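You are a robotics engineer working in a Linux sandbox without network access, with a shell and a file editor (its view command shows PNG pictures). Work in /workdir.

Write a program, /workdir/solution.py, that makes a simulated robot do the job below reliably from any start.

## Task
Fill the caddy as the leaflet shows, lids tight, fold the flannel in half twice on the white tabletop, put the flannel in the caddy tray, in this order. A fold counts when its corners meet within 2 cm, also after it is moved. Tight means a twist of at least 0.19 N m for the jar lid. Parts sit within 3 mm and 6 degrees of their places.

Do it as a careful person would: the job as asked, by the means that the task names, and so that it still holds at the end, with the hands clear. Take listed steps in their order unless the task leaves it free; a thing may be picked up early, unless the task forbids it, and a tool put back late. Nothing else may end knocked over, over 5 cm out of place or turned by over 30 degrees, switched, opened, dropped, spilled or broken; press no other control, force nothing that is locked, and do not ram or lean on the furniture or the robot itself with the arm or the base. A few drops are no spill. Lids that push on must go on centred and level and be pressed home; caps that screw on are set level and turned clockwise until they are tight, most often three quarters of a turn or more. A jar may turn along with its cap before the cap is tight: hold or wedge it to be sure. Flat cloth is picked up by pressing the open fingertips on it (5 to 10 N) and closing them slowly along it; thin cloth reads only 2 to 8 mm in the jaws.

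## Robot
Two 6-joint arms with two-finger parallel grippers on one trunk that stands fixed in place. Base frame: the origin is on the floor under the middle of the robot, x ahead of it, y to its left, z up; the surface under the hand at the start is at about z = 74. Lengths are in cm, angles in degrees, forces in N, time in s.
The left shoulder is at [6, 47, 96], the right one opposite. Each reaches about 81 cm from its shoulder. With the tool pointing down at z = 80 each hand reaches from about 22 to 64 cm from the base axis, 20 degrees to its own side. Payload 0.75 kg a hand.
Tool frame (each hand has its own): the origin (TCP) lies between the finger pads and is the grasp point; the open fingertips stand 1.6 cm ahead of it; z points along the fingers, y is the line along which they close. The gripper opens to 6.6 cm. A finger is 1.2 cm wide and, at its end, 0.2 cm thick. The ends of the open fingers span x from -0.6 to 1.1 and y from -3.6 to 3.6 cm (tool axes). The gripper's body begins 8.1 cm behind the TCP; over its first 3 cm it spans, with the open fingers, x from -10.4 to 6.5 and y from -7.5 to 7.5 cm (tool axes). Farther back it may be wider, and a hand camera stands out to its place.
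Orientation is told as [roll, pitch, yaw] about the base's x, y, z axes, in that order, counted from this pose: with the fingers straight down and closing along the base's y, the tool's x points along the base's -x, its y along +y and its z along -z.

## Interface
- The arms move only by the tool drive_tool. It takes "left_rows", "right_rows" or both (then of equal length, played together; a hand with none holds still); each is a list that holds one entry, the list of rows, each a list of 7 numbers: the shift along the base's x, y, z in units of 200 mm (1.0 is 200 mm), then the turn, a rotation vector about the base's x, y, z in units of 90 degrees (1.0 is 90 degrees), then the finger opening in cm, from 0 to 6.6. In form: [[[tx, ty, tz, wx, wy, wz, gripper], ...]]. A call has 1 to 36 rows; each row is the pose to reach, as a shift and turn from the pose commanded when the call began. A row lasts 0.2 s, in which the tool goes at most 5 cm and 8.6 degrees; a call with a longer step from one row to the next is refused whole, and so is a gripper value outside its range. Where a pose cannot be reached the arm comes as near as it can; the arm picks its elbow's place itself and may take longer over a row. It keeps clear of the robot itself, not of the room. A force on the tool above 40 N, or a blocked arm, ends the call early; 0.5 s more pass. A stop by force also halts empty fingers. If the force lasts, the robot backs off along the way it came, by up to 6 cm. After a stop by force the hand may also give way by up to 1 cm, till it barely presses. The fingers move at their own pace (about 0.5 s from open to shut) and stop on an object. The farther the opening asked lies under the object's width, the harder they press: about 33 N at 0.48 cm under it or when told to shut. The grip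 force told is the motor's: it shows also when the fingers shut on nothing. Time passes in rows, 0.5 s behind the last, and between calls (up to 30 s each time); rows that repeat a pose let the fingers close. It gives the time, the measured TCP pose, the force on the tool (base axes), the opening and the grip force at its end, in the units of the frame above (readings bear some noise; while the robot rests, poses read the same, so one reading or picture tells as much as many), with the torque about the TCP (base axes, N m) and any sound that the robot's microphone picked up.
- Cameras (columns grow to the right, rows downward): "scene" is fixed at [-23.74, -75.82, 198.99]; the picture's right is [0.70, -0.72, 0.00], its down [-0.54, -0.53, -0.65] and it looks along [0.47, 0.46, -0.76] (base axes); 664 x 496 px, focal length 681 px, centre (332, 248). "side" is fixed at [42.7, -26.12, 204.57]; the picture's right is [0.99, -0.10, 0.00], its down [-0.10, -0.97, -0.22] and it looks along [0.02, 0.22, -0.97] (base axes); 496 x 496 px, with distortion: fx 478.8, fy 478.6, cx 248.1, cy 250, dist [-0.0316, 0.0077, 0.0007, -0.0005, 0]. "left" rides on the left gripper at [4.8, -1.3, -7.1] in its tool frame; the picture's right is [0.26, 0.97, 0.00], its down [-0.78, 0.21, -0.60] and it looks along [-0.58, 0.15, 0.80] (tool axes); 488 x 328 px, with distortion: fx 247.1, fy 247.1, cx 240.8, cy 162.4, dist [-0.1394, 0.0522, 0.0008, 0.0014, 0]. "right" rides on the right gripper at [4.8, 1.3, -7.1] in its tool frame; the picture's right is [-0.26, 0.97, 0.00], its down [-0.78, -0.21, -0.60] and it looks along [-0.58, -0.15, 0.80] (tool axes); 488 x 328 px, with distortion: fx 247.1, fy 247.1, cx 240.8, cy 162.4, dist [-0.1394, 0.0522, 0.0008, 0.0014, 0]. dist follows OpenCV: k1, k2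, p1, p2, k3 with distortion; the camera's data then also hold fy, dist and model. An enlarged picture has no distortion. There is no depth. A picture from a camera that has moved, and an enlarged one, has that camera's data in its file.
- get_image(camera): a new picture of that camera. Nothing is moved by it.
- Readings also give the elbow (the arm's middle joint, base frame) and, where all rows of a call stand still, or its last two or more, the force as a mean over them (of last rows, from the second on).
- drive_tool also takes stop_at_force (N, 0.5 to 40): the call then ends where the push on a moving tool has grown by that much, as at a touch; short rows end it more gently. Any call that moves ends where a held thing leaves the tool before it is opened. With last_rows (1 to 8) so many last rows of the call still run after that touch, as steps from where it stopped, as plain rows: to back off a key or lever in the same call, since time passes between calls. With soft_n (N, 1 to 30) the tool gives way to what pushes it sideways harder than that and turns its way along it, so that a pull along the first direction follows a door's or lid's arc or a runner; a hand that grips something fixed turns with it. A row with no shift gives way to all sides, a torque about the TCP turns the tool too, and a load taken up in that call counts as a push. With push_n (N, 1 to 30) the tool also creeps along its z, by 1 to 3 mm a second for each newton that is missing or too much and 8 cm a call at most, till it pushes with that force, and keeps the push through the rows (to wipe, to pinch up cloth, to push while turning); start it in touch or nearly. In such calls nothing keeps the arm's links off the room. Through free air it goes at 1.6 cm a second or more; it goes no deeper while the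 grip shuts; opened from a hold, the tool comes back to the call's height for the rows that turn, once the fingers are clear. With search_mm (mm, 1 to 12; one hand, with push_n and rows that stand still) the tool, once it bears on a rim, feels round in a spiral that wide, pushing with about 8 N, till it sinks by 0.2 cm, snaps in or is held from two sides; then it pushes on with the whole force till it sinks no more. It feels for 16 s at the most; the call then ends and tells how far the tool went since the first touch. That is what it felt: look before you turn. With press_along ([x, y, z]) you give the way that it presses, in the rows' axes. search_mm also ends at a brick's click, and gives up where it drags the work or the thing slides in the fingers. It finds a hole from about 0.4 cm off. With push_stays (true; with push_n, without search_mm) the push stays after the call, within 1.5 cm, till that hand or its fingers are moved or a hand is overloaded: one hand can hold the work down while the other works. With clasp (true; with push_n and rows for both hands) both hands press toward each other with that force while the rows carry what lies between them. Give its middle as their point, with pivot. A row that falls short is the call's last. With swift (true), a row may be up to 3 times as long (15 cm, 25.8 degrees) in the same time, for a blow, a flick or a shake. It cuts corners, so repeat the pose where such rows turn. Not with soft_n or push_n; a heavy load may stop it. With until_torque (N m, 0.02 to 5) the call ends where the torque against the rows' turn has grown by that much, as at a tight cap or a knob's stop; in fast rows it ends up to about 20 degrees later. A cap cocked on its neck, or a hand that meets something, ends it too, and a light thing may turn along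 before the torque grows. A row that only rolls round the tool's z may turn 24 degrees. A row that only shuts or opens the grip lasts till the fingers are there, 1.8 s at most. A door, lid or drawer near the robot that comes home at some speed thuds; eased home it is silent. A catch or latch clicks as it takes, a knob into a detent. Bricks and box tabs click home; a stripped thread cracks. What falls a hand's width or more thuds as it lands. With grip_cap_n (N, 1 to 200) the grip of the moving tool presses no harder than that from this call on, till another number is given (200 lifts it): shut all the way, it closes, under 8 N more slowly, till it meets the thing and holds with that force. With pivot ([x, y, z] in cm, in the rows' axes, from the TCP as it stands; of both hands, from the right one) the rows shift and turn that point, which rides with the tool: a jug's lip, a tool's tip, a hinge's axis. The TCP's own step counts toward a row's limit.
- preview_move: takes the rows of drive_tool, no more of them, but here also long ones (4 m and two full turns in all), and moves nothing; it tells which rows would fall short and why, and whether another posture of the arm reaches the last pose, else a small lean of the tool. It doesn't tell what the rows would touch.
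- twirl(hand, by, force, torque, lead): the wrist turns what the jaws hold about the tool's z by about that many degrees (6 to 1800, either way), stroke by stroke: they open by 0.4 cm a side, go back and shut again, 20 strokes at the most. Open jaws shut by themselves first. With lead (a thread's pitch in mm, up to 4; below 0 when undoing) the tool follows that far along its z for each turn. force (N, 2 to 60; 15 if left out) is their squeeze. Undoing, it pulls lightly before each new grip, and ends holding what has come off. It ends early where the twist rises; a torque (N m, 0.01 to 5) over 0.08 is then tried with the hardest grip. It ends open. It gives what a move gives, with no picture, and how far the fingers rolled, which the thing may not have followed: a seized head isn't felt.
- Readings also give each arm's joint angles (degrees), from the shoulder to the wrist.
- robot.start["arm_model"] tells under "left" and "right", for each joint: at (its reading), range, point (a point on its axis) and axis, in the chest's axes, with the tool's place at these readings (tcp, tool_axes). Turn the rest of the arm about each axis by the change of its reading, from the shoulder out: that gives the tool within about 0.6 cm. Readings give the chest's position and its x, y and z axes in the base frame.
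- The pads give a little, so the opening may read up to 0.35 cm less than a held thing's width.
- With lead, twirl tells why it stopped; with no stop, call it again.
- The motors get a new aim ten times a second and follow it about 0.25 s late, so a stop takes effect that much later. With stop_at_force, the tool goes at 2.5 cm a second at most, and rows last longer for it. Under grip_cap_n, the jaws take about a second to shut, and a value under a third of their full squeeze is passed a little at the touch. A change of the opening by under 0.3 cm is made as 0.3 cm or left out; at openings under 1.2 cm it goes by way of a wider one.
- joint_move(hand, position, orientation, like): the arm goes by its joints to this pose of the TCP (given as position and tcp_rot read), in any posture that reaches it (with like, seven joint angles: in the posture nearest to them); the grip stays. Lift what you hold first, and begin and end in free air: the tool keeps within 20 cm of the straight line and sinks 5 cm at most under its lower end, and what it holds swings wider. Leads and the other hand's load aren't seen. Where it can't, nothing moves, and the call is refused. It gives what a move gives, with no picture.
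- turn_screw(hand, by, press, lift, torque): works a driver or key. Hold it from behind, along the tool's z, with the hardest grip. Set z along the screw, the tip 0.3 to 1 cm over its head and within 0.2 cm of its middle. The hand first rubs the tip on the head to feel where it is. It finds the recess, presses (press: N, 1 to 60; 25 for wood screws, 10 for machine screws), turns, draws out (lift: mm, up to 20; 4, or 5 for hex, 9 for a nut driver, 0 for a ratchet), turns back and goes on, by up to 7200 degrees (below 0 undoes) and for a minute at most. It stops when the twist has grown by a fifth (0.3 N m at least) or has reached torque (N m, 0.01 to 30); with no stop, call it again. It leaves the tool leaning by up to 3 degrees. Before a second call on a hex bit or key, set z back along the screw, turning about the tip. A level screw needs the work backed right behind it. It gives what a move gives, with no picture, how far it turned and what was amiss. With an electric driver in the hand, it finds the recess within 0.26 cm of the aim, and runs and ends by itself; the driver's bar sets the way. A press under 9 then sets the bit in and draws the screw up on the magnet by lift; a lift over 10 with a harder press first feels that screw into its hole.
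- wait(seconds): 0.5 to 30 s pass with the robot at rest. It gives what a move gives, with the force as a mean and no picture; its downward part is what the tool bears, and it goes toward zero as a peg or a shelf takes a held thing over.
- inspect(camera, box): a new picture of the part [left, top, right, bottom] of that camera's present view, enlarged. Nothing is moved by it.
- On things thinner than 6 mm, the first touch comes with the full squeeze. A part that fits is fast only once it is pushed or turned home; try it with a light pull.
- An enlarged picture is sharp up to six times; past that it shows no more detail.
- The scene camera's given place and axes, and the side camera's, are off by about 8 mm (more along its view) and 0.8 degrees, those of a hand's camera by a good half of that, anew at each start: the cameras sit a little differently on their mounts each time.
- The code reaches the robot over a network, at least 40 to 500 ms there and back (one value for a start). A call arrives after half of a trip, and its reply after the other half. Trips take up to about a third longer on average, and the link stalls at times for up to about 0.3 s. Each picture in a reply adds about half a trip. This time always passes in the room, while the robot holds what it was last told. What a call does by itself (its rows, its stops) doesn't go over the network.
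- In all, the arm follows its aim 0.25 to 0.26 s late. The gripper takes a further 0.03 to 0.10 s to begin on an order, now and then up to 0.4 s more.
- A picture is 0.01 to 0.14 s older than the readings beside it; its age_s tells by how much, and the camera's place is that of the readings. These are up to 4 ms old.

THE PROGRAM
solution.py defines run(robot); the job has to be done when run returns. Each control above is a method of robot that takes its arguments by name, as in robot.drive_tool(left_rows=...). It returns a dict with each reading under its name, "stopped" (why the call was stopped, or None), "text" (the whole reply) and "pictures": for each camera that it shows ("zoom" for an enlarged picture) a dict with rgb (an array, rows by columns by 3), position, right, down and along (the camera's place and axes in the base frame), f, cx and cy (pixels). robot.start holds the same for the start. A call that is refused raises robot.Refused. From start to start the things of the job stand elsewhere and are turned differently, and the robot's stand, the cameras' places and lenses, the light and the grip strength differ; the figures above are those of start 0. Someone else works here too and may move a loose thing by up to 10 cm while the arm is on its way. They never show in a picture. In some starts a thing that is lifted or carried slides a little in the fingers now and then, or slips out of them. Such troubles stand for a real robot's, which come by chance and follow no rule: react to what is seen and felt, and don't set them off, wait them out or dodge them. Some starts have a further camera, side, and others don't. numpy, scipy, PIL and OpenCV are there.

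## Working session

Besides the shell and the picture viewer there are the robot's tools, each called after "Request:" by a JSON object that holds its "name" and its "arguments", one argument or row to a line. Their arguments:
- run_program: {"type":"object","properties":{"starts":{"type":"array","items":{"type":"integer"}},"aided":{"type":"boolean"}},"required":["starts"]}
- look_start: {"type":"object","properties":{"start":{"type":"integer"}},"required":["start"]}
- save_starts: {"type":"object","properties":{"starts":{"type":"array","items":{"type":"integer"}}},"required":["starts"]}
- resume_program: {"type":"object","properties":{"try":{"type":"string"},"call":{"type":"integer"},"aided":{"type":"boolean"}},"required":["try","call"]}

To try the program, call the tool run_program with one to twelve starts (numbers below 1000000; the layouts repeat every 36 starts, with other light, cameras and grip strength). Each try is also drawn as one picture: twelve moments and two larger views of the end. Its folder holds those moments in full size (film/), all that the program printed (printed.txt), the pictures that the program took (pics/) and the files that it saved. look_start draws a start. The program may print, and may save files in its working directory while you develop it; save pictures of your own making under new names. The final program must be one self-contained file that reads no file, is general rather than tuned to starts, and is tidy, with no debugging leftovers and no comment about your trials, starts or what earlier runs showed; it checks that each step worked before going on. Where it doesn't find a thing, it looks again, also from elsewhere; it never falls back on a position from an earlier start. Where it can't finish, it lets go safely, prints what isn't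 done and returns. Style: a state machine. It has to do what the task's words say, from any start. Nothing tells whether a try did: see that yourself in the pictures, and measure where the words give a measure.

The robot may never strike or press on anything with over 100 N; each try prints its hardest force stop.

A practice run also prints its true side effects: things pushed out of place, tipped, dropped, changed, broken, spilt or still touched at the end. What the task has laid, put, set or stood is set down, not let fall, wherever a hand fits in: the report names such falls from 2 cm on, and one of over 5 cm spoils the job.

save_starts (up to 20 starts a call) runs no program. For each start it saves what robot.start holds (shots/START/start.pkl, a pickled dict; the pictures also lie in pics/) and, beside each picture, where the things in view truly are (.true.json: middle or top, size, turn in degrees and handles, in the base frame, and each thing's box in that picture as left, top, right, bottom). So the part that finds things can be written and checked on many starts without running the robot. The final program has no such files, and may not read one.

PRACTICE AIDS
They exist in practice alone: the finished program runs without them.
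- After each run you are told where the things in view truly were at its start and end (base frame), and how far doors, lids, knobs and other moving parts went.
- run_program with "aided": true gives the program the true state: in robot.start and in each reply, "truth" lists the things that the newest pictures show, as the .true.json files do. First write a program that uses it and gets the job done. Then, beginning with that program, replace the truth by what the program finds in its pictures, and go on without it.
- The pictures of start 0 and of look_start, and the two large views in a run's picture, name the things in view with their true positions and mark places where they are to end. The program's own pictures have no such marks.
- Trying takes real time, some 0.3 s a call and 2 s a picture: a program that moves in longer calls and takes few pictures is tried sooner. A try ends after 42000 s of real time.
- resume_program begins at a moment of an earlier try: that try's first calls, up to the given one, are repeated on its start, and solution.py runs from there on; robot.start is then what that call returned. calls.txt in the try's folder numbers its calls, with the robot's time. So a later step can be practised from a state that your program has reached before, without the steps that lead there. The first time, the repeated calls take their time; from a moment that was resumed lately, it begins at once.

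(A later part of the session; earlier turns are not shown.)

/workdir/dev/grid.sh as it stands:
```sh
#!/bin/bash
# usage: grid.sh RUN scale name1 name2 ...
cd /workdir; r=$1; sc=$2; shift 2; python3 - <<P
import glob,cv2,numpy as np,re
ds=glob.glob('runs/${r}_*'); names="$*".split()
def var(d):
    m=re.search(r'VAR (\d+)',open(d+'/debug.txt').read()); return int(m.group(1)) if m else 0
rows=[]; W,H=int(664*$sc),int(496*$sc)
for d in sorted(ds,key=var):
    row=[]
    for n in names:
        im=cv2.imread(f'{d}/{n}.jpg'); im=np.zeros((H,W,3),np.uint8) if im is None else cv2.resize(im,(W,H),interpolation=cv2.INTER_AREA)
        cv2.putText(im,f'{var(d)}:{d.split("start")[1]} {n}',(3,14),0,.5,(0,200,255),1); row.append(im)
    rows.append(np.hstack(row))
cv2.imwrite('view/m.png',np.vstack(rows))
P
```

```bash
cd /workdir && for r in 037 041 044; do for d in runs/${r}_*; do echo "${d#runs/} $(grep -h VAR $d/debug.txt)"; grep -h -E "^(FOLD2|CARRY|TENT)" $d/debug.txt | tr -s ' ' | cut -c1-330; done; done; python3 -c "import mujoco" 2>&1 | tail -1
```

```text
037_start33 VAR 1
TENT L0.50 R0.36 [7.9, 8.0, 8.1, 8.2] [[0.3, 0.3, -0.1], [0.0, 0.0, 0.0], [-0.2, -0.1, 0.2], [1.0, -0.1, -0.2]] SPREAD 1.26
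037_start69 VAR 0
TENT L0.42 R0.40 [7.6, 8.4, 8.8, 8.3] [[0.5, 0.4, 0.0], [0.0, 0.0, 0.0], [-0.1, 0.0, 0.2], [1.8, 0.8, 0.0]] SPREAD 2.07
041_start105 VAR 2
FOLD2 L0.39 [-1.2 1.2 1.4 -1.4] R0.28 [-7.5 -8.9 -9.5 -7.9] END -2.8/-1.0 1.4/0.1 -0.2/0.3 s4.33
CARRY L0.39 grip -2.8/-1.0 1.2/0.5 -0.5/0.4 s4.20 up -3.0/-0.5 1.2/0.3 -0.3/0.5 s4.20 R0.62 bit -2.9/-1.2 1.0/0.6 -0.2/1.1 s4.30 [-4.6 -6.8 -7.4 -5.4] END -2.4/-0.7 0.4/0.7 -1.2/0.9 s3.27
041_start141 VAR 3
FOLD2 L0.48 [-2.5 3. 3.1 -2.5] R0.31 [-6.1 -7.7 -7.9 -6.5] END -1.9/0.2 0.8/0.0 -0.3/0.8 s2.77
CARRY L0.44 grip -1.9/0.0 0.8/0.3 -0.3/0.9 s2.70 up -1.8/0.6 0.8/0.1 -0.1/0.8 s2.62 R0.20 bit -1.8/0.6 0.8/0.1 0.9/0.3 s2.68 [-14.1 -14.1 -14.1 -9.6] END -4.4/0.1 -0.5/-1.8 -7.7/-1.3 s7.90
041_start177 VAR 1
FOLD2 L0.19 L0.80 [-4.4 4.8 5.2 -5.2] R0.25 [-3.4 -4.4 -4.9 -7.7] END -1.8/-0.4 0.9/-0.5 6.7/7.6 s11.66
CARRY L0.34 grip -1.8/-0.4 1.0/-0.3 5.8/8.8 s11.96 up -1.8/0.4 0.9/-0.6 9.0/7.3 s12.84 R0.34 bit -1.3/1.0 1.2/-1.4 9.7/4.9 s11.75 [-7.1 -8.3 -8. -8.4] END -4.2/-3.2 2.2/-2.4 4.2/0.7 s9.45
041_start213 VAR 0
FOLD2 L0.24 L0.67 [-3.1 3.6 4.2 -2.9] R0.29 [-4.7 -5.4 -5. -5.2] END -1.4/0.4 -0.1/-0.0 -0.7/0.0 s1.44
CARRY L0.00 grip -1.3/0.5 -0.1/-0.0 -0.7/0.1 s1.39 up -1.3/0.5 -0.1/-0.0 -0.7/0.1 s1.39 R0.00 bit -1.3/0.5 -0.1/-0.0 -0.7/0.1 s1.39 [-14. -13.9 -13.8 -13.6] END 0.2/1.4 -0.0/0.1 -0.1/0.7 s1.39
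041_start33 VAR 4
FOLD2 L0.27 L0.29 L0.29 [-4.7 6.3 6. -4.4] R0.71 [-4.7 -5.2 -6.5 -6.1] END -0.5/-0.2 1.4/1.3 1.4/1.5 s2.56
CARRY L0.27 grip -0.4/-0.3 1.4/1.4 1.3/1.7 s2.58 up -0.5/-0.2 1.4/1.3 1.3/1.7 s2.59 R0.29 bit -0.5/-0.3 1.4/1.4 0.3/2.1 s2.53 [-7.3 -7.2 -7.9 -6. ] END -0.3/-0.1 0.8/1.3 -0.6/1.8 s2.01
041_start69 VAR 5
FOLD2 L0.36 [-3.5 3.4 3.6 -3.5] R0.32 [-4.5 -5. -4.9 -4.8] END -1.2/-0.2 0.6/0.6 0.7/0.7 s2.10
CARRY L0.00 grip -1.2/-0.2 0.6/0.6 0.6/0.7 s2.00 up -1.2/-0.2 0.6/0.6 0.6/0.7 s2.00 R0.00 bit -1.2/-0.2 0.6/0.6 0.6/0.7 s2.00 [-14.3 -14.3 -14.2 -14.1] END -0.4/1.1 0.7/-0.5 0.8/-0.5 s2.00
044_start105 VAR 5
FOLD2 L0.31 [-0.1 0.5 0.4 0.1] [-2. 1.9 1.8 -1.6] R0.31 [-7.1 -7.3 -6.2 -6.4] laid -0.4/-0.3 -0.9/1.2 -0.7/1.0 s1.61 open -0.4/-0.2 -1.0/1.2 -0.8/1.1 s1.68 END -0.4/-0.2 -0.9/1.2 -0.7/1.1 s1.59
CARRY L0.39 grip -0.5/-0.3 -0.7/1.8 -0.6/1.9 s2.51 up -0.5/-0.2 -0.4/2.1 -0.2/2.1 s2.33 R0.31 bit -0.6/-0.3 -0.8/1.9 -0.8/1.9 s2.34 [-7.3 -7.5 -6.1 -5.7] END -0.3/-0.3 -0.8/2.2 -0.8/2.3 s2.68
044_start141 VAR 1
FOLD2 push [-0.9 1.4 1.4 -0.8] L0.31 [-0.6 1.3 1.5 -0.2] [-2.2 3.1 3.2 -1.8] R0.31 [-7.5 -7.5 -4.7 -4. ] laid -2.6/0.2 -2.4/0.6 -2.8/0.3 s2.83 open -2.5/0.2 -2.4/0.6 -2.8/0.4 s2.88 END -2.5/0.2 -2.3/0.6 -2.8/0.4 s2.88
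CARRY L0.00 W0.00 grip -2.6/0.3 -2.5/1.0 -3.0/1.0 s3.17 up -2.6/0.3 -2.5/1.0 -3.0/1.0 s3.17 R0.00 bit -2.6/0.3 -2.5/1.0 -3.0/1.0 s3.17 [-14.2 -14.2 -13.8 -13.7] END -0.3/2.6 0.4/2.6 0.4/3.1 s3.17
044_start177 VAR 2
FOLD2 L0.50 [0.2 0.3 0.2 0.1] [-0.1 2.1 2.2 -0.1] R0.67 [ -6.6 -7.2 -10.6 -9.3] laid -2.0/-0.3 3.1/3.9 2.0/3.5 s6.60 open -2.0/-0.3 3.1/3.9 2.1/3.4 s6.60 END -2.0/-0.3 3.1/3.9 2.1/3.4 s6.60
CARRY L0.00 W0.04 grip -2.0/-0.3 3.2/4.0 2.1/3.3 s6.69 up -2.0/-0.3 3.1/3.9 2.1/3.3 s6.60 R0.00 bit -2.0/-0.3 3.1/3.9 2.1/3.3 s6.60 [-13.9 -13.7 -13.9 -13.6] END -0.7/1.9 4.5/-2.2 3.7/-1.3 s6.60
044_start213 VAR 0
FOLD2 push [-0.4 0.7 0.7 -0.4] L0.34 [0.2 0.6 0.9 0.2] [-0.8 1.6 1.8 -0.9] R0.36 [-10.2 -10.7 -8. -9. ] laid -0.5/0.8 -0.9/0.2 0.7/3.6 s3.84 open -0.4/1.0 -0.9/0.3 0.8/3.6 s3.80 END -0.4/1.0 -0.9/0.3 0.8/3.6 s3.80
CARRY L0.43 grip -0.5/0.8 -0.7/0.8 0.8/4.0 s4.11 up -0.3/1.0 -0.5/1.2 1.6/3.6 s4.00 R0.29 bit -0.7/0.6 -0.6/1.7 1.1/7.3 s7.40 [-7.4 -7.2 -5.8 -6.8] END -0.6/2.1 -1.2/1.3 0.1/4.7 s4.75
044_start33 VAR 4
FOLD2 push [-0.6 1.3 1.4 -0.7] L0.78 [-0.5 1.4 1.4 -0.5] [-1.3 2.1 2.1 -1.5] R0.29 [-7.2 -8.2 -7.8 -6.6] laid -2.4/-1.0 -0.0/0.1 -1.2/1.3 s2.63 open -2.3/-1.1 0.0/0.0 -1.2/1.2 s2.57 END -2.3/-1.1 0.0/0.0 -1.1/1.2 s2.63
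CARRY L0.31 grip -2.2/-1.0 0.1/0.1 -1.1/1.3 s2.57 up -2.4/-0.5 0.1/0.1 -0.8/1.1 s2.53 R0.55 bit -2.2/-1.3 0.3/0.1 -0.8/1.5 s3.19 [-4.9 -7.4 -7.4 -6.1] END -2.1/-1.0 0.1/0.0 -1.0/1.5 s2.73
044_start69 VAR 3
FOLD2 push [-0.6 1. 1. -0.5] L0.32 [-0.1 0.8 0.9 -0.5] [-1.9 2.2 2.3 -2.2] R0.32 [-7.7 -8.1 -5. -4.5] laid -0.4/0.7 -1.9/1.1 -1.9/1.2 s2.28 open -0.4/0.8 -2.0/1.1 -2.2/1.2 s2.57 END -0.4/0.8 -2.0/1.1 -2.2/1.1 s2.51
CARRY L0.30 grip -0.5/0.6 -2.0/0.9 -2.3/1.0 s2.54 up -0.4/0.6 -1.9/1.3 -2.0/1.4 s2.55 R0.80 bit -0.5/0.2 -1.8/1.0 -2.3/0.9 s2.60 [-7.2 -7. -4.6 -3.1] END 0.2/0.3 -2.0/1.3 -3.1/1.3 s3.55
```

```bash
cd /workdir && dev/grid.sh 044 0.36 t1 t0 t3 t4 c0 c2 c4; python3 -c "
import cv2; im=cv2.imread('/workdir/view/m.png'); print(im.shape)"
```

```text
(1068, 1673, 3)
```

View /workdir/view/m.png

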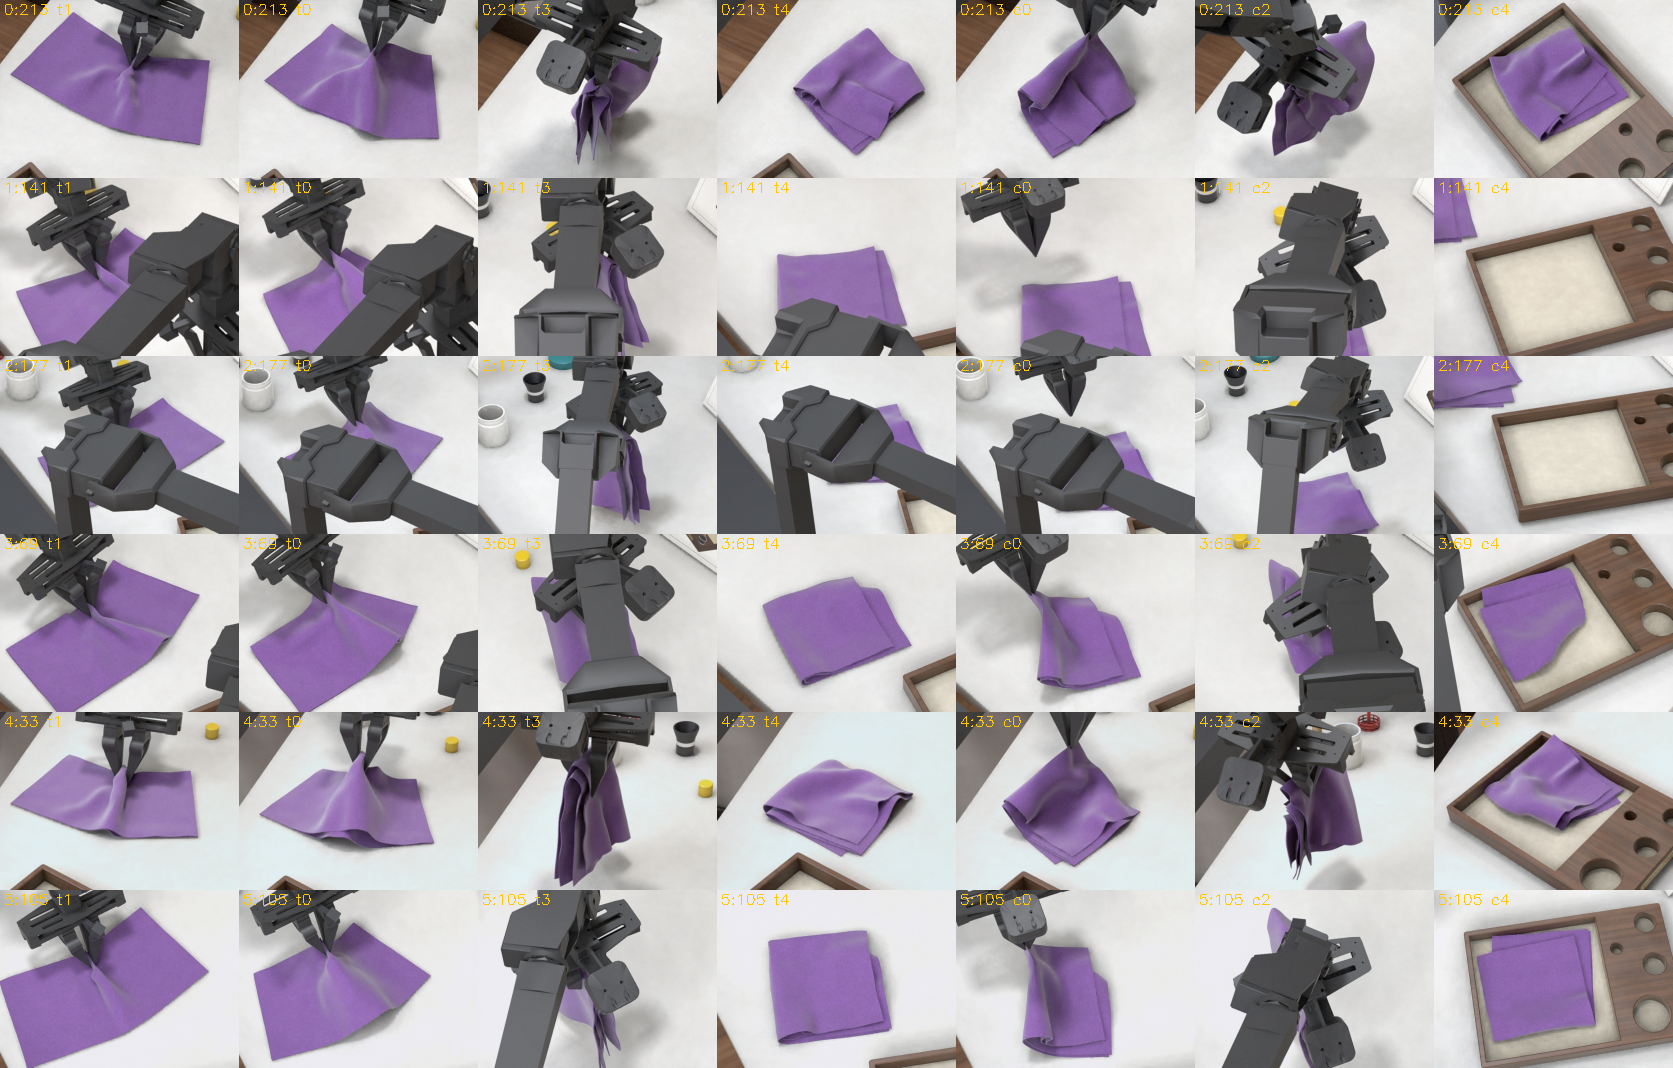

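```bash
cd /workdir && head -42 dev/cl3.py | cut -c1-260; grep -n "def taut" -A4 dev/cl*.py | cut -c1-200; grep -c "stands" dev/cl*.py; grep -n "def expect\|def low_tip\|def jaw_pose" dev/cl*.py
```

```text
CELL=1.485
def expect(C,O=None): pass
def tips_of(arm,pose=None):
    return carry(arm.pose if pose is None else pose,[[0,s*(arm.width/2+.1),1.6] for s in (-1,1)])
def level(rig,arm,R,g,F=4):
    h=[]; rig.move(arm,tip_pose(R,g+5*UP),grip=6.6)
    for k,s in enumerate((-1,1)):
        P=shifted(tip_pose(R@rot_x(s*math.radians(4)),g),.24*UP)
        rig.move(arm,shifted(P,1.0*UP),pace=1.2); press_on(rig,{arm:arm.line(P,.4,least=4)},F); h.append(tips_of(arm)[k,2]); rig.move(arm,shifted(arm.pose,1.2*UP),pace=1.2)
    return R@rot_x((h[0]-h[1])/6.8),np.mean(h),math.degrees((h[0]-h[1])/6.8)
def ridge(rig,arm,R,g,w,F,step=.35,fade=None):
    rig.move(arm,tip_pose(R,g+3.5*UP),grip=w); rig.move(arm,tip_pose(R,g+.6*UP),pace=1.2); rig.settle(arm,tip_pose(R,g+.5*UP),1.6,.07,2)
    cs=arm.commands(arm.line(tip_pose(R,g),.4,least=3)); rig.play({arm:[pressed(arm,c,F) for c in cs]}); c=cs[-1]; off=tip(arm)-g
    ws=np.linspace(w,0,int(w/step)+1)[1:]; Fs=[F if fade is None else np.interp(x,[w-3.1,w-2.3],[fade,F]) for x in ws]
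    if rig.play({arm:[pressed(arm,c,f) for f in Fs+Fs[-1:]*2]},{arm:ws}): rig.play({arm:[pressed(arm,c,Fs[-1])]*5},{arm:0})
    return off
def stretch(rig,C,by=.8):
    L,Rr=rig.left,rig.right; along=unit(at_height(C[3]+C[0]-C[2]-C[1],0))
def fold_one(robot,rig,eyes,xend=41,yend=0,w=4.0):
    L,Rr=rig.left,rig.right
    C=drag(robot,rig,eyes,27); lean=math.radians(14); along=unit(at_height(C[3]+C[0]-C[2]-C[1],0))
    both(rig,{k:shifted(k.pose,6*UP) for k in rig.arms})
    e={L:(C[3]+C[0])/2-3.3*along,Rr:(C[2]+C[1])/2+3.3*along}; RS={L:hand_rotation(heading(-along),lean),Rr:hand_rotation(heading(along),lean)}
    both(rig,{k:[tip_pose(RS[k],e[k]+10*UP)] for k in e}); a=pinch3(rig,{k:(RS[k],e[k]) for k in e},w,7)
    RS={L:hand_rotation(-math.pi/2,lean),Rr:hand_rotation(math.pi/2,lean)}; half=11.55+.1
    both(rig,{k:tip_pose(RS[k],a[k]+16*UP) for k in e},1.5)
    P={k:taut(np.array([xend,yend+s*half,74.15]),X,18,14,.7) for k,s in ((L,1),(Rr,-1))}
    both(rig,{k:tip_pose(RS[k],P[k][0]+2*UP) for k in e},1.5); tips(rig,RS,P)
    rig.play({k:[k.q+k.lag]*4 for k in a},{k:[1,2,3,4] for k in a})
    both(rig,{k:shifted(k.pose,4*UP+X) for k in a},1.5); away(rig)
    expect([[xend-13.5,yend+s*14.8,74] for s in (1,-1,-1,1)]); C=truec(robot,eyes); dbg('GAP1',(C[3]-C[0]).round(1)[:2],(C[2]-C[1]).round(1)[:2],'len',length(C[0]-C[1]),length(C[3]-C[2])); return C
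def jaw_pose(R0,inner,o,w,tilt):
    """inner fingertip's low corner at inner; the outer finger lies toward o, lower by tilt"""
    R=turn(np.cross(UP,o)*tilt)@R0; s=np.sign(R[:,1]@o)
    c=min(([x,-s*(w/2+.1),1.6] for x in (-.6,.6)),key=lambda c:(R@c)[2]); mid=R@np.array([0,c[1],1.6])
    return frame(R,np.array([inner[0]-mid[0],inner[1]-mid[1],inner[2]-(R@c)[2]]))
def low_tip(arm,o):
    P=arm.pose; s=np.sign(P[:3,1]@o); return carry(P,[[x,s*(arm.width/2+.1),1.6] for x in (-.6,.6)])[:,2].min()
def hem(robot,eyes,rig,arm,R0,e,o,w=4.4,d=3.4,F=7,gap=0.0,top=9,touch=True,t=.23,name=None):
    inner=at_height(e-d*o,74+t); zo=74.0; rig.move(arm,jaw_pose(R0,inner+4*UP,o,w,0),grip=w)
    if touch:
        h=[]
dev/cl2.py:83:def taut(end,d,run,top,h,n=20,flat=1.5):
dev/cl2.py-84-    u=np.linspace(0,1,n)[:,None]; P=end-(flat+(run-flat)*(1-u))*d+UP*(h+(top-h)*(1-u))
dev/cl2.py-85-    return np.vstack([P,end+h*UP-flat*d/2,end+h*UP])
dev/cl2.py-86-def hang2(rig,e,RS,w,F,end,d,z=74.15,h=.7,RS2=None,look=None,run=22,seq=None):
dev/cl2.py-87-    L,Rr=rig.left,rig.right; half=length(e[L]-e[Rr])/2
dev/cl0.py:0
dev/cl1.py:0
dev/cl2.py:0
dev/cl3.py:0
dev/cl4.py:0
dev/cl5.py:0
dev/cl6.py:0
dev/cl7.py:0
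dev/cl8.py:0
dev/cl3.py:2:def expect(C,O=None): pass
dev/cl3.py:32:def jaw_pose(R0,inner,o,w,tilt):
dev/cl3.py:37:def low_tip(arm,o):
```

```bash
cd /workdir && ls && ls src dev && wc -l src/*.py dev/cl*.py
```

```text
__pycache__
cache
dev
pics
runs
shots
solution.py
src
start0
view
dev:
calib0.py
calls.py
cl0.py
cl1.py
cl2.py
cl3.py
cl4.py
cl5.py
cl6.py
cl7.py
cl8.py
common.py
dr.sh
dry.py
exp1.py
exp10.py
exp11.py
exp12.py
exp13.py
exp14.py
exp15.py
exp16.py
exp17.py
exp18.py
exp19.py
exp2.py
exp20.py
exp21.py
exp22.py
exp23.py
exp24.py
exp25.py
exp26.py
exp27.py
exp28.py
exp29.py
exp3.py
exp30.py
exp31.py
exp32.py
exp33.py
exp34.py
exp35.py
exp36.py
exp4.py
exp5.py
exp6.py
exp7.py
exp8.py
exp9.py
exp_base.py
grid.sh
harness.py
kin0.py
lay.py
lib.py
mk.sh
mk2.sh
mock.py
mont.py
pnp0.py
rect.py
show.py
sum.sh
t1.py
t10.py
t2.py
t3.py
t4.py
t5.py
t6.py
t7.py
t8.py
t9.py
tail.py
tf.py
tf2.py
tp.py
tq.py
tq10.py
tq2.py
tq3.py
tq4.py
tq5.py
tq6.py
tq7.py
tq8.py
tq9.py
ts.py

src:
00_head.py
10_geometry.py
15_kinematics.py
20_arm.py
30_view.py
35_caddy.py
37_parts.py
40_eyes.py
50_bench.py
55_scout.py
60_handling.py
62_fitting.py
90_job.py
    15 src/00_head.py
    92 src/10_geometry.py
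    48 src/15_kinematics.py
   223 src/20_arm.py
   216 src/30_view.py
   109 src/35_caddy.py
   123 src/37_parts.py
   121 src/40_eyes.py
   103 src/50_bench.py
   117 src/55_scout.py
   165 src/60_handling.py
   127 src/62_fitting.py
   115 src/90_job.py
    76 dev/cl0.py
   206 dev/cl1.py
   137 dev/cl2.py
    98 dev/cl3.py
    51 dev/cl4.py
    52 dev/cl5.py
    42 dev/cl6.py
    35 dev/cl7.py
    42 dev/cl8.py
  2313 total
```

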